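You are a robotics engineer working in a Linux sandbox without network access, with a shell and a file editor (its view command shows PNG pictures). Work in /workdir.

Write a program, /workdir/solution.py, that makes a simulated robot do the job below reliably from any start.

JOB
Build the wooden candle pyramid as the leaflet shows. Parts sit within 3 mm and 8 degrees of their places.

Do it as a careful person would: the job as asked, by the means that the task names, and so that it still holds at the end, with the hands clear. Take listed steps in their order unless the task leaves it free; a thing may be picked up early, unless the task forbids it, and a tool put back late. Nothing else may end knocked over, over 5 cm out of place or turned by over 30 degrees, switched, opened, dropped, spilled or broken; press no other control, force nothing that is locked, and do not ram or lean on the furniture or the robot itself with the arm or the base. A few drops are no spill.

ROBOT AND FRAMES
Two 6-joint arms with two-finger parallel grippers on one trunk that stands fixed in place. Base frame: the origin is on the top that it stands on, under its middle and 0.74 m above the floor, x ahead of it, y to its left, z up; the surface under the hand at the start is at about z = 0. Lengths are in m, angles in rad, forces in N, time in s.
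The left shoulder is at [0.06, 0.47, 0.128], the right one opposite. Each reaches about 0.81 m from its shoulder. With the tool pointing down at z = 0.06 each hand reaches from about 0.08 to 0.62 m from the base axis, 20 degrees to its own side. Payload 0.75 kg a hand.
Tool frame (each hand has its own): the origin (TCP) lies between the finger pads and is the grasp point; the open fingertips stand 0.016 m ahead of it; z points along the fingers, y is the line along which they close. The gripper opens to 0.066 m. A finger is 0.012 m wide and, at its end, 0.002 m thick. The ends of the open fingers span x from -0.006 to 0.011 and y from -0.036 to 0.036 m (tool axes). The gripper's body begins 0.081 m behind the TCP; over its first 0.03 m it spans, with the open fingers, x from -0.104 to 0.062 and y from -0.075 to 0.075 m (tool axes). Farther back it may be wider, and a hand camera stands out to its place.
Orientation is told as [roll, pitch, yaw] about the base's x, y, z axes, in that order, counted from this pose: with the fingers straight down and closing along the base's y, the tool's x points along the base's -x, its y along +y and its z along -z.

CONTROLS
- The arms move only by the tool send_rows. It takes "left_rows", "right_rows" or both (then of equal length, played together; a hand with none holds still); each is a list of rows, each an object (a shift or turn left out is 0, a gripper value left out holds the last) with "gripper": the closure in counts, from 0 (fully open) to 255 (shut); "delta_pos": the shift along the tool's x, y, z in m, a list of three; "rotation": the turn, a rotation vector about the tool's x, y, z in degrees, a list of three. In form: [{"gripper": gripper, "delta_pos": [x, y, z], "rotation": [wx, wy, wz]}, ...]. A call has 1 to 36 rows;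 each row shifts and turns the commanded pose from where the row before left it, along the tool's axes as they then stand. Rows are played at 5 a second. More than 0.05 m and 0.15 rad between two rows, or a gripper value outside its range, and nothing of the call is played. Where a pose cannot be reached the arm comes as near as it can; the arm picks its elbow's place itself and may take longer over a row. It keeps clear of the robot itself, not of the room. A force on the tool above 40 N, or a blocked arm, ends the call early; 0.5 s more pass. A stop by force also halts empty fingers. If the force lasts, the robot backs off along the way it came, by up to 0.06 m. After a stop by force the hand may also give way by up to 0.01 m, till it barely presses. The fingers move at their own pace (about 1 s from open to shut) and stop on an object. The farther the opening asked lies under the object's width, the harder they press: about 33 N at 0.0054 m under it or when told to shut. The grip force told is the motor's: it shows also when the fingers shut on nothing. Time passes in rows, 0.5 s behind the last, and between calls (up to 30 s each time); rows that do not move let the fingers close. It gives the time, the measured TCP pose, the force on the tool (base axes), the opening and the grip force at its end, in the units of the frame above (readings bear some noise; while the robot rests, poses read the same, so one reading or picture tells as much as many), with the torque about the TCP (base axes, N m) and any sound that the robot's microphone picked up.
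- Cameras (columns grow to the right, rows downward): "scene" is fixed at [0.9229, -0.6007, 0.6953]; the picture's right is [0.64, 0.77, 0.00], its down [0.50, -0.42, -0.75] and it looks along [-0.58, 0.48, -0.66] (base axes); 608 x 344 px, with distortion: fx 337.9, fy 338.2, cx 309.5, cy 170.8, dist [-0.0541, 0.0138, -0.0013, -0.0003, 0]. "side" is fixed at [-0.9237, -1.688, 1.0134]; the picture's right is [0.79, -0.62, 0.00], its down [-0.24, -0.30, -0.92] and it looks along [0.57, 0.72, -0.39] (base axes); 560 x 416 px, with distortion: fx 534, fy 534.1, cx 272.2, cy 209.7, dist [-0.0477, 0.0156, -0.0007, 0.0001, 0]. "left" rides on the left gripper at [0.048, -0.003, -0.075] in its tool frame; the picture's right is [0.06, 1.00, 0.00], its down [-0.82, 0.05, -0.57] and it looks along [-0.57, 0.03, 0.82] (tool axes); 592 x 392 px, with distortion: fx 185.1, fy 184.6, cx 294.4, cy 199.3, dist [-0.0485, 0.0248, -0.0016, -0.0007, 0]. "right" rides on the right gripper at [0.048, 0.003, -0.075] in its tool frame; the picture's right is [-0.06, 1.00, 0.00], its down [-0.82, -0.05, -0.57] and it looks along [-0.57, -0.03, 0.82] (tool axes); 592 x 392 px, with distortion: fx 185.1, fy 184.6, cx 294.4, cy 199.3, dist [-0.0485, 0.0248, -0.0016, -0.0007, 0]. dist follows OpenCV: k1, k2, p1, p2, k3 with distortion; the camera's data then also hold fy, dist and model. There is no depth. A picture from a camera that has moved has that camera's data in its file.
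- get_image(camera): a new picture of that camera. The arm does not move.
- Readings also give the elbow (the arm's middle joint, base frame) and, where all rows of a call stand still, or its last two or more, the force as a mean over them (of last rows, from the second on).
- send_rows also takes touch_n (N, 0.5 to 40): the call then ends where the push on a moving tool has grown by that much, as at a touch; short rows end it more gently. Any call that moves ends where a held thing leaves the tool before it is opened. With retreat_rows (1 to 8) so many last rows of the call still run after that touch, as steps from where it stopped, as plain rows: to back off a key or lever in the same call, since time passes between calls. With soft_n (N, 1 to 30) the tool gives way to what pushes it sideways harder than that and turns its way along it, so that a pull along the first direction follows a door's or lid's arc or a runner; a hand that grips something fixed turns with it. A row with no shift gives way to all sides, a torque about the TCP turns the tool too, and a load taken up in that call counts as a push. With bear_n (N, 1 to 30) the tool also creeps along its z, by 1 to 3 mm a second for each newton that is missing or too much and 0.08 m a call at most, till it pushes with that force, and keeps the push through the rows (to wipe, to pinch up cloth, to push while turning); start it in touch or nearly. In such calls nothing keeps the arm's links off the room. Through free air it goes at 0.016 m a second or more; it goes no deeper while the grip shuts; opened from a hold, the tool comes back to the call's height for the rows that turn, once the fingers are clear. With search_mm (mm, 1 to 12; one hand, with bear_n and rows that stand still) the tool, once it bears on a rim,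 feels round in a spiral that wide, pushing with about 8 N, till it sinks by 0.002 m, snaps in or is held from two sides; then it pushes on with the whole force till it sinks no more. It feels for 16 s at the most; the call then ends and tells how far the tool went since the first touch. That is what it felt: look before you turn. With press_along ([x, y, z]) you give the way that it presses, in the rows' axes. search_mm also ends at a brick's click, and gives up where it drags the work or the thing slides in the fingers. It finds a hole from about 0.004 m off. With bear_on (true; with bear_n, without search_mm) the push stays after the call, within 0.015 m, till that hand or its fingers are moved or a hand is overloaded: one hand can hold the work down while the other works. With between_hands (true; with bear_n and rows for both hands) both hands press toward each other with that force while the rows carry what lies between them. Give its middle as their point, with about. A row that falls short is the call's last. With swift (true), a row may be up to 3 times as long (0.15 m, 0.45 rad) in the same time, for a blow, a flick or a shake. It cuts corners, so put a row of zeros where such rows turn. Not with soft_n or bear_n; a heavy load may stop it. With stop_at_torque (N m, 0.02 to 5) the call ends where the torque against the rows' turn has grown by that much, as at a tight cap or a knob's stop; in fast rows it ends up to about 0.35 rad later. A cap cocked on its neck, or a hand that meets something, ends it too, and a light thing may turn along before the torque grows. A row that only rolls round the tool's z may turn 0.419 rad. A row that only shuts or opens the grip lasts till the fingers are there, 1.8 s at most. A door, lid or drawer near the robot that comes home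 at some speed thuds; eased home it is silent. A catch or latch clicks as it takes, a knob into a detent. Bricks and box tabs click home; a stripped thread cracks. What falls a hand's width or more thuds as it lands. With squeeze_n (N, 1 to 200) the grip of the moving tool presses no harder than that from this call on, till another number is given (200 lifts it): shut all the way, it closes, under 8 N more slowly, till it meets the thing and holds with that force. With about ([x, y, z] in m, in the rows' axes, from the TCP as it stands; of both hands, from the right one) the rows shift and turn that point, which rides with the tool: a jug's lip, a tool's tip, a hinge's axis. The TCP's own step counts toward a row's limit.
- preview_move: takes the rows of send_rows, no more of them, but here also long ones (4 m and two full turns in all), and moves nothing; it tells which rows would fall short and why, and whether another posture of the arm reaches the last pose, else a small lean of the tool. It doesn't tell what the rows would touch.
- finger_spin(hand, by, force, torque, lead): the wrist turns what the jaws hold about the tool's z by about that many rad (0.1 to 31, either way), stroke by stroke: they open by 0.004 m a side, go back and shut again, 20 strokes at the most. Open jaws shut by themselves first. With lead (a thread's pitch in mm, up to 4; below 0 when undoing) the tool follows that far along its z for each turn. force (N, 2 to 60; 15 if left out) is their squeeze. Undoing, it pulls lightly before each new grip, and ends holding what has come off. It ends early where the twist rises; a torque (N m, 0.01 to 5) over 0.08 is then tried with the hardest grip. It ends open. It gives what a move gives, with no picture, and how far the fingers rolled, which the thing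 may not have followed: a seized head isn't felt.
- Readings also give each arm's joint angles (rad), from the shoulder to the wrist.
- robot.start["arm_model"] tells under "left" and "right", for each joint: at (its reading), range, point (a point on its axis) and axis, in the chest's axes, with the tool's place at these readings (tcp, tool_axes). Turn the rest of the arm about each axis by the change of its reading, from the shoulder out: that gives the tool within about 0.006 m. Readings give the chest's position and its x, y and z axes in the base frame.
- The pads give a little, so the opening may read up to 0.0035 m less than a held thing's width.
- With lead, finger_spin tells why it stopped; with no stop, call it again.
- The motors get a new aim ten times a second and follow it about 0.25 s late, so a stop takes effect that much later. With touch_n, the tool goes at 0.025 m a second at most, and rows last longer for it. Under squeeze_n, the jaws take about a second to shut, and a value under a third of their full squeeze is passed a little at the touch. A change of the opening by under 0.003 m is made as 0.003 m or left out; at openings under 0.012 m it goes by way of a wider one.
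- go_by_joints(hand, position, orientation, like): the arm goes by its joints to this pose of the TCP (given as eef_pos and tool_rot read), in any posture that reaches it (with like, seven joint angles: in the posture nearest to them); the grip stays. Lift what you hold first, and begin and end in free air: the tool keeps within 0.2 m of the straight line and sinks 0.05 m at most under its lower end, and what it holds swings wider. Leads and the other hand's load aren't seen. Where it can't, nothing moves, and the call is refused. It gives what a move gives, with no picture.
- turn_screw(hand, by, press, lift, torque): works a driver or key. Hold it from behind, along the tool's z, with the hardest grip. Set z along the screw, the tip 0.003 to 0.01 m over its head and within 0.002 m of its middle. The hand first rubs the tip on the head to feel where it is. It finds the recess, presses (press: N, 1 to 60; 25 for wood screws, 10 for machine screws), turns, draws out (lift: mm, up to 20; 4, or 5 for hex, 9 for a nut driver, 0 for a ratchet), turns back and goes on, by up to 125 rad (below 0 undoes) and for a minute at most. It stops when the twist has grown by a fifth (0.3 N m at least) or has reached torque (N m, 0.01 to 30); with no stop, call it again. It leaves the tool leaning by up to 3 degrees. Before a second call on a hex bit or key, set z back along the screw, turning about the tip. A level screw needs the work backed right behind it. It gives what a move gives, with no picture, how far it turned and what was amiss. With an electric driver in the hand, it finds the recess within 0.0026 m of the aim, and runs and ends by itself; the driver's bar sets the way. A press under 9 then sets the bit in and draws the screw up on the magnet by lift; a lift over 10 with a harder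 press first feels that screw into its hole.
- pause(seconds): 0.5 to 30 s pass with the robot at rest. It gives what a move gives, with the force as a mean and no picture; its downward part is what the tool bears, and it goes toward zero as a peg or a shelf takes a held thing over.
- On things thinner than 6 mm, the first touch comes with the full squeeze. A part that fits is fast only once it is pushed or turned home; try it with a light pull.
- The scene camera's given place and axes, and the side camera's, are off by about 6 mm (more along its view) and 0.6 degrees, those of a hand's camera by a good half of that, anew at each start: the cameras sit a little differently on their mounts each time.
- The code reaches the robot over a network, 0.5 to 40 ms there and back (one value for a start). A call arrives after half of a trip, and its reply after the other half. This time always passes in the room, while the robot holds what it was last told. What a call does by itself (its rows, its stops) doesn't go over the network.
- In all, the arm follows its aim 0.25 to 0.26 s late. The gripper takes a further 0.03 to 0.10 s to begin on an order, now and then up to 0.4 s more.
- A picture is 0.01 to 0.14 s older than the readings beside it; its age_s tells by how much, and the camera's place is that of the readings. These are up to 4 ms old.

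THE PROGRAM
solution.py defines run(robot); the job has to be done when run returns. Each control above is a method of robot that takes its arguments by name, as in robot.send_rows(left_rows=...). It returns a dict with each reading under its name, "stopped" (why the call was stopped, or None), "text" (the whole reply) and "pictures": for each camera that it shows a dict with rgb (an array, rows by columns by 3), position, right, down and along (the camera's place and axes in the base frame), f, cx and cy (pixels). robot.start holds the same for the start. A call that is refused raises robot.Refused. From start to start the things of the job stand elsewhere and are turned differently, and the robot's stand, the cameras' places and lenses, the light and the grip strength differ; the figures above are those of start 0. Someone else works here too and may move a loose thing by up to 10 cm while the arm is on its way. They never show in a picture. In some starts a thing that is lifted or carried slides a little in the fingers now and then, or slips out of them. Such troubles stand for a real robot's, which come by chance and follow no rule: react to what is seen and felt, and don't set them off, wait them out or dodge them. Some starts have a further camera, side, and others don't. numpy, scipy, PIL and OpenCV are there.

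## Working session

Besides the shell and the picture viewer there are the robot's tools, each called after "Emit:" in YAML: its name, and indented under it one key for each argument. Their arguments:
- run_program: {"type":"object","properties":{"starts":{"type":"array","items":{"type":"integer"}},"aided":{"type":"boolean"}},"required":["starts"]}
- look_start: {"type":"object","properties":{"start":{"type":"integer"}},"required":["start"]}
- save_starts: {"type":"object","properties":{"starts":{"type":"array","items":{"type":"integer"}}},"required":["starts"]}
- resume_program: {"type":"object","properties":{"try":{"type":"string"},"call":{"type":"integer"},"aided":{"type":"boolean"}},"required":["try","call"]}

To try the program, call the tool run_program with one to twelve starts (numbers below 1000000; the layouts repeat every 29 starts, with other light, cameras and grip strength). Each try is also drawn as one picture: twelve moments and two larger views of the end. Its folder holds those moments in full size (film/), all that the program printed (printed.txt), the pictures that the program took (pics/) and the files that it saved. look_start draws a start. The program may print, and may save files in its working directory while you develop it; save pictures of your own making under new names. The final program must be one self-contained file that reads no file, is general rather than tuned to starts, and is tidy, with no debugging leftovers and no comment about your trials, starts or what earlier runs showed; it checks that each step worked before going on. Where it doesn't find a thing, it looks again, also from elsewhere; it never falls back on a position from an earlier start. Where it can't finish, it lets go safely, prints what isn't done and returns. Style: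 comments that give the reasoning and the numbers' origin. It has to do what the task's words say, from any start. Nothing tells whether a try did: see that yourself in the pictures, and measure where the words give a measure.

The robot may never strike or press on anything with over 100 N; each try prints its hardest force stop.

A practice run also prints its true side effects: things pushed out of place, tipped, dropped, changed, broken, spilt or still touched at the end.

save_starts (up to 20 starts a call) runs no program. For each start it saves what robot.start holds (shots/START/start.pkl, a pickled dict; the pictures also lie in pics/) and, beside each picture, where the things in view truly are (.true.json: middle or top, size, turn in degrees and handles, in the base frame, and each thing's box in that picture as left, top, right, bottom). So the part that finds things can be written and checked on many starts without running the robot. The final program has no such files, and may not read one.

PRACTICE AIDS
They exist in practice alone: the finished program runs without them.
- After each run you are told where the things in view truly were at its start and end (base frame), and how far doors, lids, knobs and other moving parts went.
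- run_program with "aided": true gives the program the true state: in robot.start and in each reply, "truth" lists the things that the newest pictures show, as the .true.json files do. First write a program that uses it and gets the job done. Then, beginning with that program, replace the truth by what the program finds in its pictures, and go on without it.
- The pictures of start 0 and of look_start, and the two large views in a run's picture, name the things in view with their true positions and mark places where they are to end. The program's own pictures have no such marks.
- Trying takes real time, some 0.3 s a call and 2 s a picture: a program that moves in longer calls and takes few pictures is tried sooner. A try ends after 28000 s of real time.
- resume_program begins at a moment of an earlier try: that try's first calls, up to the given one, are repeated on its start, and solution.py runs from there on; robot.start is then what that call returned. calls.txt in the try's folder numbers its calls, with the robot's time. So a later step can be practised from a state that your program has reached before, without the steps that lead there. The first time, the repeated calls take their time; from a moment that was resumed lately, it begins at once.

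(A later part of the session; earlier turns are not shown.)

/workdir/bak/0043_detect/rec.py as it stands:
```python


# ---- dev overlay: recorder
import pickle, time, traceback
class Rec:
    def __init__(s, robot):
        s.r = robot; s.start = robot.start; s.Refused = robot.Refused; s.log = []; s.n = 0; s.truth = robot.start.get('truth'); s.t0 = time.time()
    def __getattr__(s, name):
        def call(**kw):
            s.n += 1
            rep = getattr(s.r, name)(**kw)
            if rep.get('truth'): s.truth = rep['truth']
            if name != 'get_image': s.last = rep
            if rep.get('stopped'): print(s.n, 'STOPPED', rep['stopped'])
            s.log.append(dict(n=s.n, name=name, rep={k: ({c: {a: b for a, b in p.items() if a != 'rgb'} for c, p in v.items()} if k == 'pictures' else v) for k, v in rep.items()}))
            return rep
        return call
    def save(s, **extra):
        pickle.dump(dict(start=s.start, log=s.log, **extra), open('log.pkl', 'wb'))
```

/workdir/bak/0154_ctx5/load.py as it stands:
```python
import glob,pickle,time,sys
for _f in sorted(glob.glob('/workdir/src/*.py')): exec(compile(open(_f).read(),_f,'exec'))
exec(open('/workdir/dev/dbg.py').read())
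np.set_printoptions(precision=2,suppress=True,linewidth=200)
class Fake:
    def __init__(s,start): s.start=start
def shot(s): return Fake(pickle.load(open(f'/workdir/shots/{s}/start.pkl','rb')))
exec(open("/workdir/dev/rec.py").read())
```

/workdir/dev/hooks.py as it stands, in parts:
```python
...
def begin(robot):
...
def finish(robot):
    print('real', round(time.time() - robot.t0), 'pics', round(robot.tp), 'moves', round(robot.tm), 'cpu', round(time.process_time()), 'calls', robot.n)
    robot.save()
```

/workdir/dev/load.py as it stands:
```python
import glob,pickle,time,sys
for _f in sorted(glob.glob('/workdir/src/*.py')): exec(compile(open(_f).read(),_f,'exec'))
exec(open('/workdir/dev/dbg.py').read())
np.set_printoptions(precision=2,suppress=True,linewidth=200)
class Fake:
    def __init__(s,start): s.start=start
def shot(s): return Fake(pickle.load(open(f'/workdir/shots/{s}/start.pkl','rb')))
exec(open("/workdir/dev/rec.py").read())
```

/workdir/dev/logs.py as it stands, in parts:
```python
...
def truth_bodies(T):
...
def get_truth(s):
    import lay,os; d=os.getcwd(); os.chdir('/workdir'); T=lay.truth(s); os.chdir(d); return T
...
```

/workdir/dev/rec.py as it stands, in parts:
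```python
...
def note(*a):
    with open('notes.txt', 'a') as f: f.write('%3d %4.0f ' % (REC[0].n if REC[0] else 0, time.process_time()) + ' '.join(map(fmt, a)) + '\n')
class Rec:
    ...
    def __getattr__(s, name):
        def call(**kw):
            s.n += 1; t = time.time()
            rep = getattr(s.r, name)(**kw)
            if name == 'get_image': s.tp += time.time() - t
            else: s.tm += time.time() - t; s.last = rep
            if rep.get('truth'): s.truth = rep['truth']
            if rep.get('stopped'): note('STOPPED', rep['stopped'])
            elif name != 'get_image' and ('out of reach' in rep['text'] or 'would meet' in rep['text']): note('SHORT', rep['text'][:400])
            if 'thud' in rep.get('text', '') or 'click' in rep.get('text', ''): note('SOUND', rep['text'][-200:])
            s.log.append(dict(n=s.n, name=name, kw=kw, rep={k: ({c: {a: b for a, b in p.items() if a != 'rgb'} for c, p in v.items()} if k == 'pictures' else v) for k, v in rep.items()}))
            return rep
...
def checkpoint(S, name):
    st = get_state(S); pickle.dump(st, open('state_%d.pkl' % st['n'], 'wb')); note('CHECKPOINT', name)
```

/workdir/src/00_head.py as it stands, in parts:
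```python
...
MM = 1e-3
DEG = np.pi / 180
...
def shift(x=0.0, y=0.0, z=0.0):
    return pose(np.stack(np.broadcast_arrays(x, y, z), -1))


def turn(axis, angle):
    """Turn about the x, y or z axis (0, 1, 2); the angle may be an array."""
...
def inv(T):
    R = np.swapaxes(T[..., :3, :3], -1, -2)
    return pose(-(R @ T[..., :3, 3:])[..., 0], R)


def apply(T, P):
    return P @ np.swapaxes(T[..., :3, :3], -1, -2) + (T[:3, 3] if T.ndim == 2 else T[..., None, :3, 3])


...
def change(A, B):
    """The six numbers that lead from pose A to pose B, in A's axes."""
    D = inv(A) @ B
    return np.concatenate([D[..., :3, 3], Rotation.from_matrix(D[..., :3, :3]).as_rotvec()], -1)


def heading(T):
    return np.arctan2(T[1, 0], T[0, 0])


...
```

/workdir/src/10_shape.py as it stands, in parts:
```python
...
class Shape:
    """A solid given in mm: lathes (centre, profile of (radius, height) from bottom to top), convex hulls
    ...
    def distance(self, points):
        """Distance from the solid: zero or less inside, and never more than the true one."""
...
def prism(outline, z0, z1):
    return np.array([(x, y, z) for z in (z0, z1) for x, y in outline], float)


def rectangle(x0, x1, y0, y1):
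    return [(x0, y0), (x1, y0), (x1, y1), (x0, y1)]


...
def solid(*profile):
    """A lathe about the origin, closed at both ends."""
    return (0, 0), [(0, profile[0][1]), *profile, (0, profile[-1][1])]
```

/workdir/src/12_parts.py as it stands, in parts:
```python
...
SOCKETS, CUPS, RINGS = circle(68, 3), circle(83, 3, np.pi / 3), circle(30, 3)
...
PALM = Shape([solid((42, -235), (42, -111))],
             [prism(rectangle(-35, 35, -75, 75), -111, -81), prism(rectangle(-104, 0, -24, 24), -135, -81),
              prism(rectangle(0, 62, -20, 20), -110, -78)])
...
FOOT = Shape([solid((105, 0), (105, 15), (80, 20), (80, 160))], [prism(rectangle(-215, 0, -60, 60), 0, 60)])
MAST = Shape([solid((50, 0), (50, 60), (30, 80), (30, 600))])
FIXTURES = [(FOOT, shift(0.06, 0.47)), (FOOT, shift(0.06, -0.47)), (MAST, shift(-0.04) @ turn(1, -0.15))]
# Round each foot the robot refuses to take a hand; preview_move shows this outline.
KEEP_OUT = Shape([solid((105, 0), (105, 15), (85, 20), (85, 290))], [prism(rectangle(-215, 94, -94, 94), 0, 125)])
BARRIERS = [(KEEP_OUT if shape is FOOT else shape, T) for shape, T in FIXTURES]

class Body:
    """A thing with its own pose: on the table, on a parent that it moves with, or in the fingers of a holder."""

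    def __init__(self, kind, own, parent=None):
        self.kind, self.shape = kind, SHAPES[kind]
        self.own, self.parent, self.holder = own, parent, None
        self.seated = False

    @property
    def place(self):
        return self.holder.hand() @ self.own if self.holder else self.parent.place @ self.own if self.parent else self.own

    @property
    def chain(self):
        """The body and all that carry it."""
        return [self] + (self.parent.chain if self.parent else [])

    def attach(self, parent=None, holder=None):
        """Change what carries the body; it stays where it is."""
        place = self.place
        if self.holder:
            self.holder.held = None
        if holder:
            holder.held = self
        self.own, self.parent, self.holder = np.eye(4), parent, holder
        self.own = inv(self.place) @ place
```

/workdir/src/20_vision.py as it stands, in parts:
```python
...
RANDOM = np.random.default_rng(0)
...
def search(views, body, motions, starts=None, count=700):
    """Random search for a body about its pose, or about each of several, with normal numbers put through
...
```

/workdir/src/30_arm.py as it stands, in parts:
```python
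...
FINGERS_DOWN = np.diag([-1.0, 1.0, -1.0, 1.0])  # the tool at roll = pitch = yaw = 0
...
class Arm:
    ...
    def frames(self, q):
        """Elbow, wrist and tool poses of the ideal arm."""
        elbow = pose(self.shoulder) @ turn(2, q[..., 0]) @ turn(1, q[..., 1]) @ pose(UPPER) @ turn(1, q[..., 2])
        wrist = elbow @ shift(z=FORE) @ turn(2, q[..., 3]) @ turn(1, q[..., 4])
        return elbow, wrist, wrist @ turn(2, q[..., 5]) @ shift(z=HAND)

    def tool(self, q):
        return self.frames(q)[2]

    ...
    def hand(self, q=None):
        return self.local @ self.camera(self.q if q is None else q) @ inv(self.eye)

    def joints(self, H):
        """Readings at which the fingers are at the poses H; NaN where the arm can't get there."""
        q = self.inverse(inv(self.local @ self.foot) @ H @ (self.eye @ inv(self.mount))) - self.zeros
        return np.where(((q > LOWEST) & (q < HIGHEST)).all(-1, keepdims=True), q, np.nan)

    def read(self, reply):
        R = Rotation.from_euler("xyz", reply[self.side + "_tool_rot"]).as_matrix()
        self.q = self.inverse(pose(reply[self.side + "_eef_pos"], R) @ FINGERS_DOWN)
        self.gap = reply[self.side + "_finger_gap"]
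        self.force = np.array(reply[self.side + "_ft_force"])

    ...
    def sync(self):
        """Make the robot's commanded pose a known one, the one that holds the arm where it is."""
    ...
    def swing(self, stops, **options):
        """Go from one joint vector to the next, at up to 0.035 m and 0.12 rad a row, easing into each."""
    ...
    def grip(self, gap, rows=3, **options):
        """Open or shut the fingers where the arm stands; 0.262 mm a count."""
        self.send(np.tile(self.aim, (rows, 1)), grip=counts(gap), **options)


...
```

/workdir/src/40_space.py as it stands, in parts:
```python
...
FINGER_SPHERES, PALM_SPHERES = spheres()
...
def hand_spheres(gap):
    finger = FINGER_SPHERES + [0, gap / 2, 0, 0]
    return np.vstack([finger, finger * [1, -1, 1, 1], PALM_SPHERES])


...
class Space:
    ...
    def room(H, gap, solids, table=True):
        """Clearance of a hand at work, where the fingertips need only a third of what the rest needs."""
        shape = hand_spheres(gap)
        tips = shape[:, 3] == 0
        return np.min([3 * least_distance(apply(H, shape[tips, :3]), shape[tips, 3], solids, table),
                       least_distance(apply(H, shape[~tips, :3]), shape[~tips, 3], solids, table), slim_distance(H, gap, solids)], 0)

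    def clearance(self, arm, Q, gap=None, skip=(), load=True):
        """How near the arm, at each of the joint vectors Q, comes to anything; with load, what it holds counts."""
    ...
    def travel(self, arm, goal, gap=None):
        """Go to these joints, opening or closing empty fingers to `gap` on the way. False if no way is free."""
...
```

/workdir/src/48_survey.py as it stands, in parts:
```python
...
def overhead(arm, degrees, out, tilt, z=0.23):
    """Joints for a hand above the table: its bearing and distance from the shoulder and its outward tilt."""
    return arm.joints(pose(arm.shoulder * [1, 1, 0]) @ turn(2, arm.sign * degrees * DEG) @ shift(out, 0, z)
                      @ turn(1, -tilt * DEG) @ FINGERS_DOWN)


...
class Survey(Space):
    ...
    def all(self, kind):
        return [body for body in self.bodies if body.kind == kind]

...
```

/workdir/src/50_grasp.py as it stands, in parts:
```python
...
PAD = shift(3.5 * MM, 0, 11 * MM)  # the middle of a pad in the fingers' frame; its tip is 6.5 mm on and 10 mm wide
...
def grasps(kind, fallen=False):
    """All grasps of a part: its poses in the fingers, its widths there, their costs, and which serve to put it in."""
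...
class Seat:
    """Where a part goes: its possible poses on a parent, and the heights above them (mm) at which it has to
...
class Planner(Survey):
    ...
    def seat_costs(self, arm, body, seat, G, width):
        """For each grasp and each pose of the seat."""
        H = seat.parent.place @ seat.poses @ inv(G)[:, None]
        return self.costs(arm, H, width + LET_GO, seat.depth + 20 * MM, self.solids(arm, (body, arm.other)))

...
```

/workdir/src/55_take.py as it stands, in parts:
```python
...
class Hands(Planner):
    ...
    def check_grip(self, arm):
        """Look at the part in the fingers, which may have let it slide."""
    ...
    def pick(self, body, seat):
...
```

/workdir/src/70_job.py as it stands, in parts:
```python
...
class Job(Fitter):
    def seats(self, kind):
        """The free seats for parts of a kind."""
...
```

View /workdir/v/a.png

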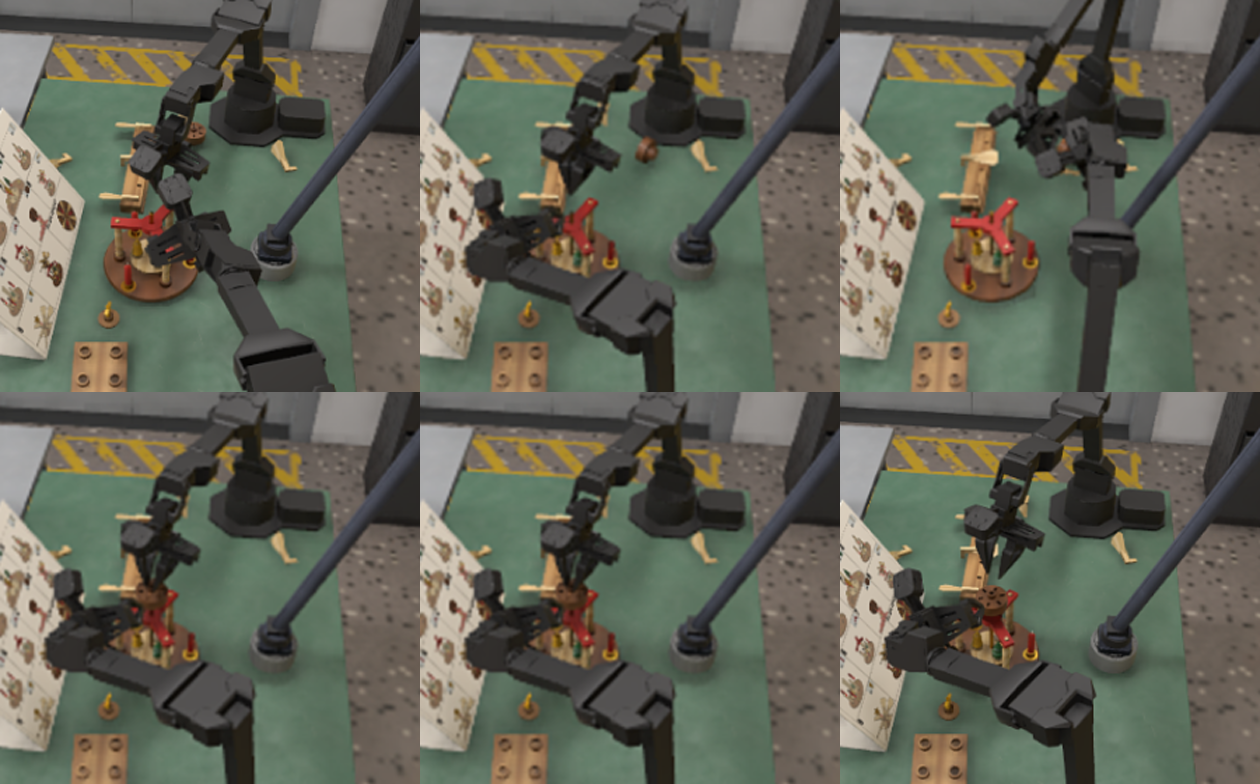

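```bash
cd /workdir && python3 - <<'E'
import pickle
L=pickle.load(open('runs/023_start7/log.pkl','rb'))
for e in L['log']:
    if e['n'] in(567,568,570,571): print(e['n'], len(e['kw'].get('right_rows',e['kw'].get('left_rows',[]))),[l for l in e['rep']['text'].split('\n') if 'reach' in l or 'eef' in l or 'angles' in l])
E
./sheet 023_start7
```

```text
567 17 ['left_eef_pos: [0.2226, 0.3558, 0.3283]', 'left_joint angles: [0.124, -0.618, 0.0, 1.859, 0.494, 1.777, -1.271]', 'right_eef_pos: [0.1632, -0.1479, 0.1424]', 'right_joint angles: [0.731, -0.155, 0.0, 2.541, 1.592, 1.025, -1.066]']
568 33 ['left_eef_pos: [0.0898, -0.1339, 0.1407]', 'left_joint angles: [1.55, 0.586, 0.0, 1.075, -0.103, 1.012, 2.023]', 'right_eef_pos: [0.1628, -0.1482, 0.1422]', 'right_joint angles: [0.731, -0.157, 0.0, 2.543, 1.592, 1.025, -1.066]']
570 36 ['left_eef_pos: [0.0933, -0.1052, 0.1466]', 'left_joint angles: [1.538, 0.346, 0.0, 1.552, -0.15, 0.511, -1.494]', 'right_eef_pos: [0.1627, -0.1483, 0.1423]', 'right_joint angles: [0.731, -0.159, 0.0, 2.543, 1.592, 1.023, -1.066]']
571 5 ['left_eef_pos: [0.0935, -0.1051, 0.1466]', 'left_joint angles: [1.538, 0.346, 0.0, 1.552, -0.152, 0.511, -1.504]', "left hand out of reach, approached as far as the arm can: row 1 (row 1: the arm would meet the robot's body; short by 0.004 m and 0.07 rad)", 'right_eef_pos: [0.1627, -0.1483, 0.1424]', 'right_joint angles: [0.731, -0.159, 0.0, 2.543, 1.592, 1.023, -1.066]']
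```

View /workdir/v/a.png

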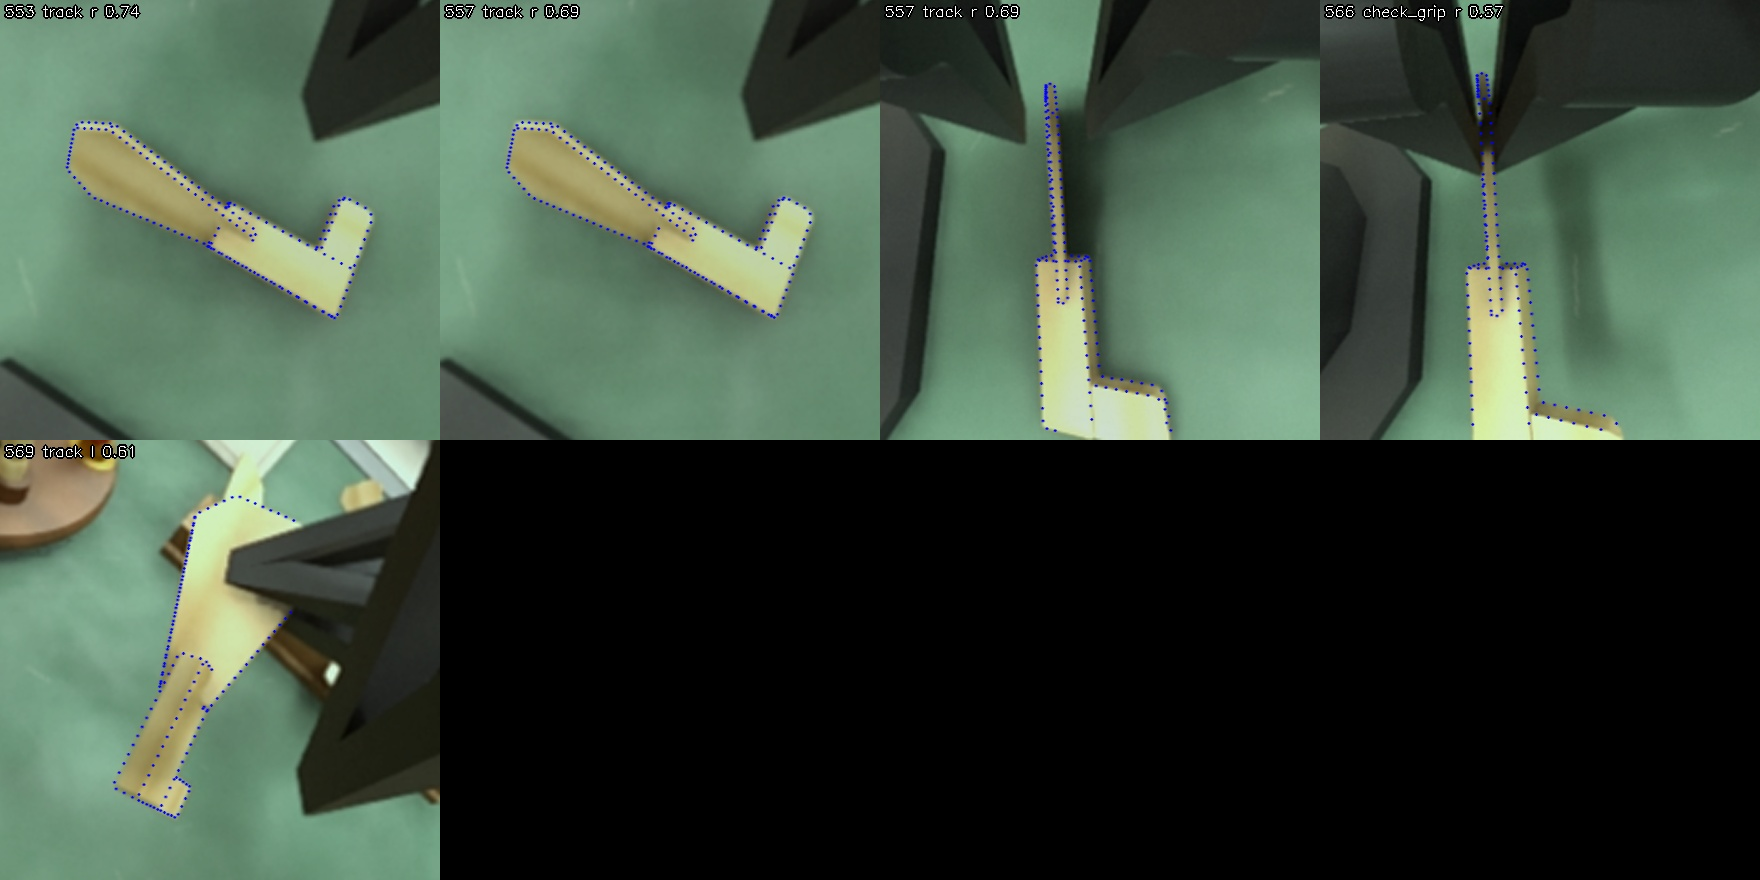

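```bash
cd /workdir && cat > dev/x9.py <<'E'

def run(robot):
    S = Job(robot); out = []
    L, R = S.arms
    def preview(arm, Q, tag):
        T = arm.tool(np.vstack([arm.aim, Q]))
        rows = [{"delta_pos": d[:3].tolist(), "rotation": (d[3:] / DEG).tolist()} for d in change(T[:-1], T[1:])]
        try: text = robot.preview_move(**{arm.side + "_rows": rows})['text']
        except robot.Refused as e: text = 'REFUSED ' + str(e)
        out.append(dict(tag=tag, side=arm.side, Q=Q, text=text, q=[L.q, R.q], gap=[L.gap, R.gap]))
    for a in S.arms: a.sync()
    L.swing([overhead(L, 15, 0.24, 0, 0.26)]); R.swing([overhead(R, -50, 0.33, 0, 0.26)])
    for gap in (0.066, 0.01):
      R.grip(gap)
      n = 0
      while n < 150:
        b = RANDOM.uniform(-1.9, 0.9)
        H = shift(-0.04) @ turn(2, b) @ shift(np.linspace(0.3, 0.03, 30), 0, RANDOM.uniform(0.02, 0.35)) @ turn(2, RANDOM.uniform(-3.14, 3.14)) @ turn(1, RANDOM.uniform(0, 1.1)) @ FINGERS_DOWN @ turn(2, RANDOM.uniform(-3, 3))
        Q = R.joints(H); Q = Q[:np.isfinite(Q).all(1).argmin() or 30]
        if len(Q) > 20 and np.isfinite(Q).all() and np.abs(np.diff(Q, axis=0)).max() < 0.3 and S.clearance(R, Q[:1])[0] > 0.025:
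            preview(R, np.vstack([np.linspace(R.q, Q[0], 7)[1:-1], Q]), 'mast'); n += 1
    pickle.dump(out, open('prev.pkl', 'wb'))
E
./cfg x 0 0 dev/x9.py
```

```text
(no output)
```

Emit:
run_program:
  starts: [0]
  aided: true

```text
start 0: the program ran to its end; ended at 17 s after 306 calls; force stops 0; side effects: none; picture: runs/024_start0/film.png
truly, at the start (base frame, m): pyramid base middle [0.336, 0.025, 0.016], turned -92.0 degrees; wooden pillar middle [0.383, 0.437, 0.069], turned -55.0 degrees; red candle middle [0.333, 0.403, 0.043], turned -55.0 degrees; wooden pillar middle [0.417, 0.387, 0.069], turned -55.0 degrees; red candle middle [0.367, 0.353, 0.043], turned -55.0 degrees; wooden pillar middle [0.451, 0.338, 0.069], turned -55.0 degrees; red candle middle [0.401, 0.304, 0.043], turned -55.0 degrees; pyramid turntable middle [0.055, 0.179, 0.075], turned -84.0 degrees; little fir tree middle [0.468, 0.21, 0.026], turned 101.0 degrees; little snowman middle [0.169, 0.22, 0.026], turned -24.0 degrees; little bell middle [0.088, 0.264, 0.024], turned 156.0 degrees; three-armed yoke middle [0.3, -0.179, 0.007], turned -89.0 degrees; vane hub middle [0.228, -0.411, 0.024], turned -108.0 degrees; wooden vane middle [0.45, -0.125, 0.026], turned 0.0 degrees; wooden vane middle [0.56, -0.209, 0.011], turned -40.0 degrees; wooden vane middle [0.591, -0.29, 0.011], turned -24.0 degrees
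truly, at the end (base frame, m): pyramid base middle [0.336, 0.025, 0.016], turned -92.0 degrees; wooden pillar middle [0.383, 0.437, 0.069], turned -55.0 degrees; red candle middle [0.333, 0.403, 0.043], turned -55.0 degrees; wooden pillar middle [0.417, 0.387, 0.069], turned -55.0 degrees; red candle middle [0.367, 0.353, 0.043], turned -55.0 degrees; wooden pillar middle [0.451, 0.338, 0.069], turned -55.0 degrees; red candle middle [0.401, 0.304, 0.043], turned -55.0 degrees; pyramid turntable middle [0.055, 0.179, 0.075], turned -84.0 degrees; little fir tree middle [0.468, 0.21, 0.026], turned 101.0 degrees; little snowman middle [0.169, 0.22, 0.026], turned -24.0 degrees; little bell middle [0.088, 0.264, 0.024], turned 156.0 degrees; three-armed yoke middle [0.3, -0.179, 0.007], turned -89.0 degrees; vane hub middle [0.228, -0.411, 0.024], turned -108.0 degrees; wooden vane middle [0.45, -0.125, 0.026], turned 0.0 degrees; wooden vane middle [0.56, -0.209, 0.011], turned -40.0 degrees; wooden vane middle [0.591, -0.29, 0.011], turned -24.0 degrees
```

```bash
cd /workdir && cat > /tmp/k3.py <<'E'
exec(open('/workdir/dev/logs.py').read())
import re
from collections import Counter
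O=pickle.load(open('/workdir/runs/024_start0/prev.pkl','rb'))
S=Job(shot(0)); L,R=S.arms
hits=[(L,np.array([1.538,0.346,1.552,-0.152,0.511,-1.56]),0.022,None)]
why=Counter()
for o in O:
    m=re.search(r'\(row (\d+): ([^;]*)',o['text']); why[m.group(2) if m else 'free']+=1
    if m and 'body' in m.group(2) and int(m.group(1))>6: hits.append((R,o['Q'][int(m.group(1))-1],o['gap'][1],o['Q'][int(m.group(1))-2]))
print(why)
def dist(P,solids): return min(s.distance(apply(inv(T),P)).min() for s,T in solids)*1e3
rows=[]
for a,q,gap,_ in hits:
    H=a.hand(q); sp=hand_spheres(gap); F=apply(H,sp[:-len(PALM_SPHERES),:3]); P=apply(H,PALM.skin); e,w,_=a.frames(q); K=np.linspace(e[:3,3],w[:3,3],20)
    M=FIXTURES[2:]; A=np.vstack([F,P]); d=M[0][0].distance(apply(inv(M[0][1]),A)); i=d.argmin()
    rows.append((d.min()*1e3,'gap %.0f fing %.0f palm %.0f fore %.0f foot %.0f'%(gap*1e3,dist(F,M),dist(P,M),dist(K,M),dist(A,BARRIERS[:2])),(A[i]*1e3).round(),(apply(inv(H),A[i:i+1])[0]*1e3).round()))
print(rows[0]); 
for r in sorted(rows,key=lambda r:-r[0])[:40]: print(*r[1:])
E
python3 /tmp/k3.py
```

```text
Counter({"the arm would meet the robot's body": 251, 'free': 49})
(np.float64(792.237419903509), 'gap 22 fing 882 palm 792 fore 571 foot 257', array([ 65., 858., 291.]), array([ -11.,   41., -235.]))
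gap 22 fing 882 palm 792 fore 571 foot 257 [ 65. 858. 291.] [ -11.   41. -235.]
gap 11 fing 101 palm 36 fore 71 foot 261 [45.  1. 85.] [-104.    8.  -81.]
gap 11 fing 35 palm 77 fore 200 foot 247 [23. -7. 94.] [-2. -6. 18.]
gap 66 fing 75 palm 35 fore 107 foot 220 [ -4.   5. 192.] [-104.  -15. -135.]
gap 11 fing 79 palm 33 fore 97 foot 228 [ 20. -11.  93.] [-104.   24.  -82.]
gap 11 fing 68 palm 33 fore 114 foot 245 [  3.   2. 131.] [-104.  -24.  -82.]
gap 11 fing 32 palm 64 fore 185 foot 233 [ 18. -10.  93.] [ 9. -6. 18.]
gap 66 fing 70 palm 32 fore 103 foot 219 [ -2. -24. 134.] [-104.   24. -102.]
gap 11 fing 100 palm 32 fore 109 foot 233 [ 40. -14.  72.] [-104.  -15.  -97.]
gap 66 fing 32 palm 78 fore 190 foot 255 [46.  2. 44.] [ 9. 34. 18.]
gap 11 fing 31 palm 58 fore 181 foot 155 [ 26. -22.  79.] [-2. -6. 18.]
gap 11 fing 31 palm 56 fore 175 foot 206 [36. 35. 49.] [ -3. -10.  15.]
gap 11 fing 82 palm 31 fore 100 foot 193 [-14. -23. 201.] [-104.   18. -135.]
gap 11 fing 30 palm 39 fore 104 foot 262 [39.  9. 57.] [ 11. -16.   5.]
gap 66 fing 91 palm 30 fore 59 foot 193 [ -5.  29. 120.] [-104.  -15. -135.]
gap 66 fing 30 palm 30 fore 93 foot 246 [ -6. -17. 154.] [-35.  75. -82.]
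gap 11 fing 38 palm 30 fore 119 foot 240 [-10. -14. 188.] [ 11.  75. -81.]
gap 66 fing 30 palm 29 fore 140 foot 188 [-48. -48. 283.] [-104.  -24.  -82.]
gap 66 fing 28 palm 41 fore 126 foot 243 [21. 15. 84.] [ 9. 34. 18.]
gap 66 fing 28 palm 38 fore 127 foot 254 [-10.   5. 186.] [ 21.  72. -41.]
gap 11 fing 43 palm 27 fore 54 foot 202 [-25.  25. 245.] [   4.   42. -235.]
gap 11 fing 70 palm 27 fore 53 foot 200 [-26.  31. 225.] [ -42.   -5. -235.]
gap 66 fing 27 palm 27 fore 84 foot 219 [ -7.  15. 146.] [ 34. -75. -81.]
gap 11 fing 27 palm 33 fore 123 foot 225 [ 25. -11.  75.] [ 11. -16.   5.]
gap 11 fing 26 palm 43 fore 134 foot 246 [23. -8. 80.] [-2. -6. 18.]
gap 66 fing 62 palm 26 fore 111 foot 224 [ -7. -14. 141.] [-104.   24.  -82.]
gap 11 fing 46 palm 26 fore 50 foot 233 [-33.  38. 227.] [  40.  -12. -217.]
gap 66 fing 93 palm 25 fore 66 foot 223 [ 18. -17.  82.] [-104.  -19. -130.]
gap 11 fing 85 palm 25 fore 76 foot 173 [-17. -31. 150.] [-104.   18. -135.]
gap 66 fing 23 palm 50 fore 132 foot 227 [ 22. -11.  74.] [-11.  54. -12.]
gap 11 fing 23 palm 23 fore 96 foot 255 [-17. -26. 157.] [ 35. -75. -82.]
gap 11 fing 60 palm 23 fore 110 foot 258 [-11.  -1. 160.] [-104.    8.  -81.]
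gap 11 fing 28 palm 22 fore 110 foot 208 [-15. -15. 172.] [ 62. -20. -79.]
gap 11 fing 22 palm 50 fore 159 foot 199 [-15.  11. 171.] [-2.  6. 18.]
gap 66 fing 21 palm 54 fore 165 foot 246 [ -9. -20. 111.] [  9. -36.  17.]
gap 66 fing 39 palm 21 fore 55 foot 240 [-11.  -1. 147.] [ -35.   75. -111.]
gap 11 fing 21 palm 23 fore 111 foot 205 [ -6.   0. 117.] [ 22. -47. -45.]
gap 11 fing 29 palm 21 fore 99 foot 235 [-27.  17. 233.] [-35. -75. -82.]
gap 66 fing 29 palm 20 fore 59 foot 248 [-15.  12. 158.] [  34.  -75. -111.]
gap 11 fing 19 palm 54 fore 171 foot 230 [11. 30. 73.] [ 9. 10. 15.]
```

```bash
cd /workdir && python3 - <<'E'
p='src/12_parts.py'; s=open(p).read()
a=s.index('# Round each foot the robot refuses'); b=s.index('\n\nclass Body')
s=s[:a]+'''# The robot refuses to take a hand this near to its feet and its mast; preview_move shows the outlines.
KEEP_OUT = {FOOT: Shape([solid((105, 0), (105, 15), (85, 20), (85, 290))], [prism(rectangle(-215, 94, -94, 94), 0, 125)]),
            MAST: Shape([solid((86, 0), (86, 80), (68, 110), (68, 600))])}
BARRIERS = [(KEEP_OUT[shape], T) for shape, T in FIXTURES]
'''+s[b:]
open(p,'w').write(s)
E
cat > /tmp/k4.py <<'E'
exec(open('/workdir/dev/logs.py').read())
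import re
O=pickle.load(open('/workdir/runs/024_start0/prev.pkl','rb'))
S=Job(shot(0)); L,R=S.arms
c=[]
for o in O:
    m=re.search(r'\(row (\d+): ([^;]*)',o['text'])
    if m and int(m.group(1))>6: c.append(S.room(R.hand(o['Q'][int(m.group(1))-1])[None],o['gap'][1],BARRIERS,False)[0]*1e3)
print(np.sort(c)[::-1][:12])
G=pickle.load(open('/workdir/runs/023_start7/log.pkl','rb'))
L.read(G['log'][-3]['rep']); print(L.q, S.room(L.hand()[None],.022,BARRIERS,False), S.room(L.hand()[None],.022,FIXTURES,False))
E
python3 /tmp/k4.py
```

```text
[15.35  4.5   0.09  0.08  0.04 -1.46 -1.49 -1.85 -1.86 -1.87 -1.89 -1.89]
[-1.54  0.35  1.55  0.15  0.51  1.5 ] [-0.01] [0.02]
```

```bash
cd /workdir && cat > /tmp/k5.py <<'E'
exec(open('/workdir/dev/logs.py').read())
for s in range(29):
    S=Job(shot(s)); B=truth_bodies(get_truth(s)); base=[b for b in B if b.kind=='base'][0]; S.base=base
    leaf=Body('leaflet',shift(0.53,0,0)); S.bodies[:]=[base]
    def add(k,T,p): b=Body(k,T,p); b.seated=True; S.bodies.append(b); return b
    tt=add('turntable',shift(z=.0181),base); add('yoke',shift(z=.1242),base)
    for c in SOCKETS: add('pillar',shift(*c*MM,.0182),base)
    for c in CUPS: add('candle',shift(*c*MM,.019),base)
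    hub=add('hub',shift(z=.134),tt); v=Body('vane',shift(.3,-.3,.0)); out=[]
    G,W,cost,final=grasps('vane')
    for arm in S.arms:
        line=''
        for a in range(0,360,15):
            hub.own=shift(z=.134)@turn(2,a*DEG-heading(base.own)); n0=len(S.bodies)
            for k in range(1,6): add('vane',turn(2,k*60*DEG)@shift(.021,0,.038),hub)
            c=S.seat_costs(arm,v,Seat(hub,shift(.021,0,.038),18),G[final],W[0])[:,0]+cost[final]
            del S.bodies[n0:]
            line+='.' if np.isinf(c).all() else str(min(9,int(c.min()*3)))
        out.append(line)
    print('%2d'%s,base.own[:2,3].round(3),*out)
E
python3 /tmp/k5.py
```

```text
 0 [0.34 0.03] 66964444344445.766555556 976656679..96544444568..
 1 [0.32 0.07] 565444433344445665555555 .9887888....865444557...
 2 [0.35 0.09] 566544433334445665555555 ...989.......76555668...
 3 [0.37 0.03] 68.85444344446.976555556 .8766678...9754444457...
 4 [0.19 0.03] 654444333444456555555555 665555555669544443344459
 5 [ 0.35 -0.07] ....765545568.....88888. 655555556654444333444566
 6 [0.21 0.02] 654444333444456655555555 665555555669544433444458
 7 [0.26 0.04] 665444333344456655555555 8665555667..64444444469.
 8 [0.36 0.02] 69.86444444457..76655556 986666689..8654444457...
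 9 [0.27 0.03] 665444433344456655555555 766555566799544444444599
10 [0.24 0.06] 654444333344445655555555 9766555668..75444444569.
11 [ 0.33 -0.07] ....755445568....988788. 555555556654444333444566
12 [ 0.34 -0.08] ....765555578.....98889. 555555556654443333444566
13 [0.29 0.05] 665444433344445655555555 .86666678...7544444457..
14 [ 0.34 -0.02] 9..86544444568..86655567 6655555667.64444344457.7
15 [0.36 0.08] 566544433334445665555555 ...888......976555668...
16 [ 0.24 -0.05] 9.96444444457..866555566 655555555654444333344445
17 [0.29 0.05] 665444433344446655555555 986655668...7544444457..
18 [0.21 0.11] 544443333344444555555555 ..9887889.....65544567..
19 [0.24 0.08] 554444333344445555555555 .98666678....654444457..
20 [ 0.34 -0.02] 9..86544444568..86655567 6655555667.64444344457.7
21 [0.28 0.02] 665444433344456665555555 7665555667.95444444446.9
22 [0.35 0.08] 566544433334445665555555 ...8889.....976555567...
23 [0.3  0.04] 666444433344456665555555 976655668...7544444457..
24 [0.37 0.09] 566544433334445665555555 ....9........76555679...
25 [0.39 0.02] 79..7544444457..97655566 .8887889....755444567...
26 [0.33 0.02] 67.64444344446.766555556 866555668..86444444468..
27 [ 0.34 -0.09] ....765555679.....9888.. 555555556654443333444466
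28 [0.31 0.08] 565444433334445655555555 ..988889....975555567...
```

```bash
cd /workdir && cp runs/022_start7/state_549.pkl runs/022_start7/state_548.pkl && python3 - <<'E'
import pickle
p='/workdir/runs/022_start7/state_548.pkl'; st=pickle.load(open(p,'rb')); st['n']=548; pickle.dump(st,open(p,'wb'))
p='/workdir/dev/rec.py'; s=open(p).read()
s=s.replace("note('SHORT', rep['text'][:400])","note('SHORT', [l for l in rep['text'].split('\\n') if 'reach' in l])")
open(p,'w').write(s)
E
./cfg 022_start7 548 2
```

```text
(no output)
```

Emit:
resume_program:
  try: "022_start7"
  call: 548

```text
start 7: the program ran to its end; ended at 1065 s after 58 calls; force stops 0; side effects: none; picture: runs/025_start7/film.png
truly, at the start (base frame, m): pyramid base middle [0.257, 0.036, 0.016], turned -88.0 degrees; wooden pillar middle [0.345, 0.39, 0.069], turned -83.0 degrees; red candle middle [0.286, 0.383, 0.043], turned -83.0 degrees; wooden pillar middle [0.352, 0.33, 0.069], turned -83.0 degrees; red candle middle [0.293, 0.323, 0.043], turned -83.0 degrees; wooden pillar middle [0.359, 0.271, 0.069], turned -83.0 degrees; red candle middle [0.3, 0.264, 0.043], turned -83.0 degrees; pyramid turntable middle [0.176, 0.347, 0.075], turned 112.0 degrees; little fir tree middle [0.457, 0.421, 0.026], turned 72.0 degrees; little snowman middle [0.393, 0.168, 0.026], turned 17.0 degrees; little bell middle [0.2, 0.439, 0.024], turned -169.0 degrees; three-armed yoke middle [0.163, -0.185, 0.007], turned -61.0 degrees; vane hub middle [0.198, -0.37, 0.024], turned 36.0 degrees; wooden vane middle [0.35, -0.125, 0.026], turned 0.0 degrees; wooden vane middle [-0.031, -0.33, 0.011], turned -69.0 degrees; wooden vane middle [0.53, -0.245, 0.011], turned 43.0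 degrees
truly, at the end (base frame, m): pyramid base middle [0.257, 0.035, 0.016], turned -88.0 degrees; wooden pillar middle [0.225, -0.024, 0.079], turned -146.0 degrees; red candle middle [0.301, -0.035, 0.053], turned -163.0 degrees; wooden pillar middle [0.325, 0.038, 0.079], turned -178.0 degrees; red candle middle [0.174, 0.033, 0.053], turned -44.0 degrees; wooden pillar middle [0.221, 0.093, 0.079], turned -132.0 degrees; red candle middle [0.296, 0.109, 0.053], turned -162.0 degrees; pyramid turntable middle [0.257, 0.035, 0.093], turned 93.0 degrees; little fir tree middle [0.241, 0.06, 0.06], turned 30.0 degrees; little snowman middle [0.243, 0.008, 0.06], turned 32.0 degrees; little bell middle [0.287, 0.037, 0.058], turned 165.0 degrees; three-armed yoke middle [0.272, 0.036, 0.131], turned -88.0 degrees; vane hub middle [0.265, -0.27, 0.028], turned 18.0 degrees; wooden vane middle [0.35, -0.125, 0.026], turned 0.0 degrees; wooden vane middle [-0.031, -0.33, 0.011], turned -69.0 degrees; wooden vane middle [0.53, -0.245, 0.011], turned 43.0 degrees
vane: the vane can't be taken where it is
Traceback (most recent call last):
  File "solution.py", line 1908, in run
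    S.attend(kind); checkpoint(S, kind)
    ~~~~~~~~^^^^^^
  File "solution.py", line 1808, in attend
    raise Trouble(f"the {kind} is not in its place")
<run_path>.Trouble: the vane is not in its place
real 118 pics 11 moves 104 cpu 5 calls 606
```

```bash
cd /workdir && ./show 025_start7 . 220; cat dev/cfg.json; ls runs | tail -5
```

```text
548 CHECKPOINT resumed
548 pick vane right 117 [64.0 0.0 8.1]
552 track vane 1 0.734 137 [-0.2 -0.2 0.4 5.5 0.4 -9.3]
556 track vane 2 0.676 286 [-0.3 0.9 -0.2 0.6 -0.2 -6.2]
561 at grasp [-0.3 0.7 0.3 -1.7 -0.5 0.0]
562 shut 1.4 2.6
565 grip vane 1.08 0.572 124 [0.0 -0.1 -0.2 4.8 17.2 0.7]
566 meet [0.241 -0.102 0.253] 20
568 track vane 1 0.618 127 [0.7 0.9 -0.7 -14.6 -11.5 -14.8]
573 track vane 2 0.599 185 [0.5 -0.3 0.4 6.5 40.0 24.8]
577 at grasp [-0.3 1.2 -0.2 -6.5 -1.6 -0.9]
578 shut 7 7.7
582 grip vane 1.07 0.662 73.7 [-0.2 0.2 -0.2 17.0 26.5 -3.1]
583 insert vane left 1.48 [-1.3 0.1 1.4 0.2 1.3 -0.5]
589 sight hub 0.12/253 tur 0.00/0 bas 0.56/105 van 0.55/155 grip [0.5 0.0 0.3 -12.0 4.5 2.6] parent [-0.1 1.0 -0.0 8.2 -5.8 0.7] 
     offset [-0.1 0.8 27.4 -4.2 -1.2 3.5]
594 sight hub 0.12/241 tur 0.31/1 bas 0.55/112 van 0.54/149 grip [0.3 0.0 0.1 -3.1 -0.1 0.1] parent [-0.6 0.4 0.0 3.9 1.4 -14.9] 
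     offset [0.2 -0.2 20.7 -0.9 0.4 19.0]
595 down 15.5 [0.8 1.4 14.6 -2.0 -2.5 0.9] [0.5 -3.8 1.1]
596 down 9.55 [-0.2 -0.3 10.9 -1.9 0.8 -0.4] [-0.2 -3.6 1.9]
597 down 5.88 [-0.7 0.5 6.3 2.0 3.9 -4.1] [1.2 -2.4 -0.6]
598 down 1.27 [-1.2 0.1 2.2 0.2 6.8 -1.8] [0.5 -1.2 0.4]
599 down -1.5 [0.1 -0.4 -1.1 0.1 1.8 -1.7] [-1.5 4.0 -2.2]
601 sight hub 0.11/230 tur 0.43/7 bas 0.62/148 van 0.61/112 grip [0.1 -0.1 0.1 -5.5 1.9 0.2] parent [-0.4 0.3 -0.2 2.2 -2.7 -2.3] 
     offset [-0.1 -0.1 -0.8 -2.9 0.3 0.7]
603 SOUND 7, -0.4181, 0.4271]
leftts allow a turn about the tool's z of: [3.491, -2.443]
chesition: [0.0001, 0.0001, 0.1278]
chess: [[1.0, 0.0, 0.0], [0.0, 1.0, 0.0], [0.0, 0.0, 1.0]]
hearud
606 sight hub 0.11/301 tur 0.71/32 bas 0.62/151 van 0.09/135 grip [-0.1 0.1 0.1 -2.4 -0.7 16.5] parent [-0.5 0.2 -0.1 2.5 -0.9 -21.9] 
     offset [-0.3 -0.1 -0.7 -5.3 -0.3 17.2]
606 SEATED vane [-0.3 -0.1 -0.7 -5.3 -0.3 17.2]
606 CHECKPOINT vane
606 TROUBLE the vane can't be taken where it is
{"try": "022_start7", "call": 548, "steps": 2}
021_start0
022_start7
023_start7
024_start0
025_start7
```

```bash
cd /workdir && cat > dev/x10.py <<'E'

def run(robot):
    robot, S, cfg = begin(robot)
    try:
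        body, = S.all('hub'); seat, = S.seats('hub')
        S.pick(body, seat); arm = body.holder; checkpoint(S, 'picked')
        q0 = arm.q; H = arm.hand()
        q1 = arm.joints(shift(0.03, 0.08, 0.08) @ H @ turn(2, 1.5))
        for k in range(14):
            S.travel(arm, q1 if k % 2 == 0 else q0); S.check_grip(arm); note('gap', arm.gap * 1e3, robot.last['clock'], robot.last['right_gripper_force'], (inv(body.own) @ PAD)[:3, 3] * 1e3)
    except Exception:
        traceback.print_exc()
    finish(robot)
E
./cfg 019_start7 510 1 dev/x10.py
```

```text
(no output)
```

Emit:
resume_program:
  try: "019_start7"
  call: 510

```text
start 7: the program ran to its end; ended at 990 s after 41 calls; force stops 0; side effects: none; picture: runs/026_start7/film.png
truly, at the start (base frame, m): pyramid base middle [0.257, 0.036, 0.016], turned -88.0 degrees; wooden pillar middle [0.345, 0.39, 0.069], turned -83.0 degrees; red candle middle [0.286, 0.383, 0.043], turned -83.0 degrees; wooden pillar middle [0.352, 0.33, 0.069], turned -83.0 degrees; red candle middle [0.293, 0.323, 0.043], turned -83.0 degrees; wooden pillar middle [0.359, 0.271, 0.069], turned -83.0 degrees; red candle middle [0.3, 0.264, 0.043], turned -83.0 degrees; pyramid turntable middle [0.176, 0.347, 0.075], turned 112.0 degrees; little fir tree middle [0.457, 0.421, 0.026], turned 72.0 degrees; little snowman middle [0.393, 0.168, 0.026], turned 17.0 degrees; little bell middle [0.2, 0.439, 0.024], turned -169.0 degrees; three-armed yoke middle [0.163, -0.185, 0.007], turned -61.0 degrees; vane hub middle [0.198, -0.37, 0.024], turned 36.0 degrees; wooden vane middle [0.35, -0.125, 0.026], turned 0.0 degrees; wooden vane middle [-0.031, -0.33, 0.011], turned -69.0 degrees; wooden vane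 middle [0.53, -0.245, 0.011], turned 43.0 degrees
truly, at the end (base frame, m): pyramid base middle [0.257, 0.035, 0.016], turned -88.0 degrees; wooden pillar middle [0.225, -0.024, 0.079], turned -146.0 degrees; red candle middle [0.301, -0.035, 0.053], turned -163.0 degrees; wooden pillar middle [0.325, 0.038, 0.079], turned -178.0 degrees; red candle middle [0.174, 0.033, 0.053], turned -43.0 degrees; wooden pillar middle [0.221, 0.093, 0.079], turned -132.0 degrees; red candle middle [0.296, 0.109, 0.053], turned -162.0 degrees; pyramid turntable middle [0.257, 0.035, 0.093], turned 93.0 degrees; little fir tree middle [0.241, 0.06, 0.06], turned 30.0 degrees; little snowman middle [0.243, 0.008, 0.06], turned 32.0 degrees; little bell middle [0.287, 0.037, 0.058], turned 165.0 degrees; three-armed yoke middle [0.272, 0.036, 0.131], turned -88.0 degrees; vane hub middle [0.015, -0.325, 0.024], turned 7.0 degrees; wooden vane middle [0.35, -0.125, 0.026], turned 0.0 degrees; wooden vane middle [-0.039, -0.334, 0.011], turned -79.0 degrees; wooden vane middle [0.53, -0.245, 0.011], turned 43.0 degrees
Traceback (most recent call last):
  File "solution.py", line 1911, in run
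    S.travel(arm, q1 if k % 2 == 0 else q0); S.check_grip(arm); note('gap', arm.gap * 1e3, robot.last['clock'], robot.last['right_gripper_force'], (inv(body.own) @ PAD)[:3, 3] * 1e3)
    ~~~~~~~~^^^^^^^^^^^^^^^^^^^^^^^^^^^^^^^
  File "solution.py", line 954, in travel
    arm.swing(stops, grip=None if gap is None else counts(gap))
    ~~~~~~~~~^^^^^^^^^^^^^^^^^^^^^^^^^^^^^^^^^^^^^^^^^^^^^^^^^^
  File "solution.py", line 761, in swing
    self.follow(path, **options)
    ~~~~~~~~~~~^^^^^^^^^^^^^^^^^
  File "solution.py", line 748, in follow
    self.send(np.vstack([aims, aims[-1], self.order(path[-1], 0.5 * way[-1])]), **options)
    ~~~~~~~~~^^^^^^^^^^^^^^^^^^^^^^^^^^^^^^^^^^^^^^^^^^^^^^^^^^^^^^^^^^^^^^^^^^^^^^^^^^^^^
  File "solution.py", line 741, in send
    raise Lost(fallen[0]) if fallen else Trouble(f"the {self.side} arm was stopped")
<run_path>.Lost: the hub is not where it was
real 103 pics 12 moves 89 cpu 3 calls 551
```

```bash
cd /workdir && ./show 026_start7 . 220; ./sheet 026_start7 527 551
```

```text
510 CHECKPOINT resumed
510 pick hub right 20 [0.0 -0.0 47.1]
514 track hub 1 0.685 154 [0.3 -1.3 0.0 -11.1 -3.0 -2.9]
518 track hub 2 0.635 366 [-0.2 1.2 0.7 11.5 2.1 3.6]
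522 at grasp [-0.4 0.1 -0.4 -1.7 -1.5 0.3]
523 shut 14.6 16
526 grip hub 0.883 0.615 170 [0.0 -0.1 -0.0 7.5 -5.0 22.3]
526 CHECKPOINT picked
528 grip hub 0.902 0.676 171 [1.0 -0.0 3.2 9.0 -75.9 20.8]
528 gap 14.4 944 23.8 [-0.0 -0.4 50.2]
530 grip hub 0.888 0.608 172 [-0.0 0.1 0.2 -1.4 3.7 1.9]
530 gap 14.4 949 23.7 [0.1 -0.5 50.4]
532 grip hub 0.972 0.676 169 [0.1 0.0 -0.1 1.4 -3.7 -0.4]
532 gap 14.4 953 23 [0.0 -0.3 50.3]
534 grip hub 0.797 0.604 172 [-0.0 0.0 0.1 -1.9 3.9 -0.1]
534 gap 14.4 957 24.1 [0.1 -0.4 50.4]
536 grip hub 0.987 0.68 169 [0.1 -0.0 -0.1 1.7 -3.6 0.2]
536 gap 14.4 961 23.8 [0.0 -0.3 50.3]
538 grip hub 0.827 0.614 173 [-0.0 -0.0 0.1 -2.2 3.9 -0.8]
538 gap 14.4 966 23.9 [0.0 -0.4 50.4]
540 grip hub 0.972 0.673 170 [0.1 0.0 -0.1 2.8 -3.9 -0.1]
540 gap 14.4 970 23.8 [0.0 -0.2 50.3]
542 grip hub 0.848 0.609 173 [-0.0 -0.0 0.1 -3.0 3.1 0.3]
542 gap 14.4 974 23.8 [0.0 -0.3 50.4]
544 grip hub 0.958 0.679 170 [0.1 0.0 -0.1 2.9 -2.8 0.4]
544 gap 14.4 978 23.9 [-0.0 -0.1 50.3]
546 grip hub 0.861 0.608 173 [-0.0 -0.0 0.1 -2.8 3.3 -0.3]
546 gap 14.4 982 23.9 [-0.0 -0.2 50.4]
548 grip hub 0.97 0.676 170 [0.1 0.0 -0.1 2.9 -3.3 0.0]
548 gap 14.4 986 23.7 [-0.0 -0.1 50.4]
549 STOPPED stopped in row 7 (right hand): the held thing left the tool; the commanded pose is now the measured one
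```

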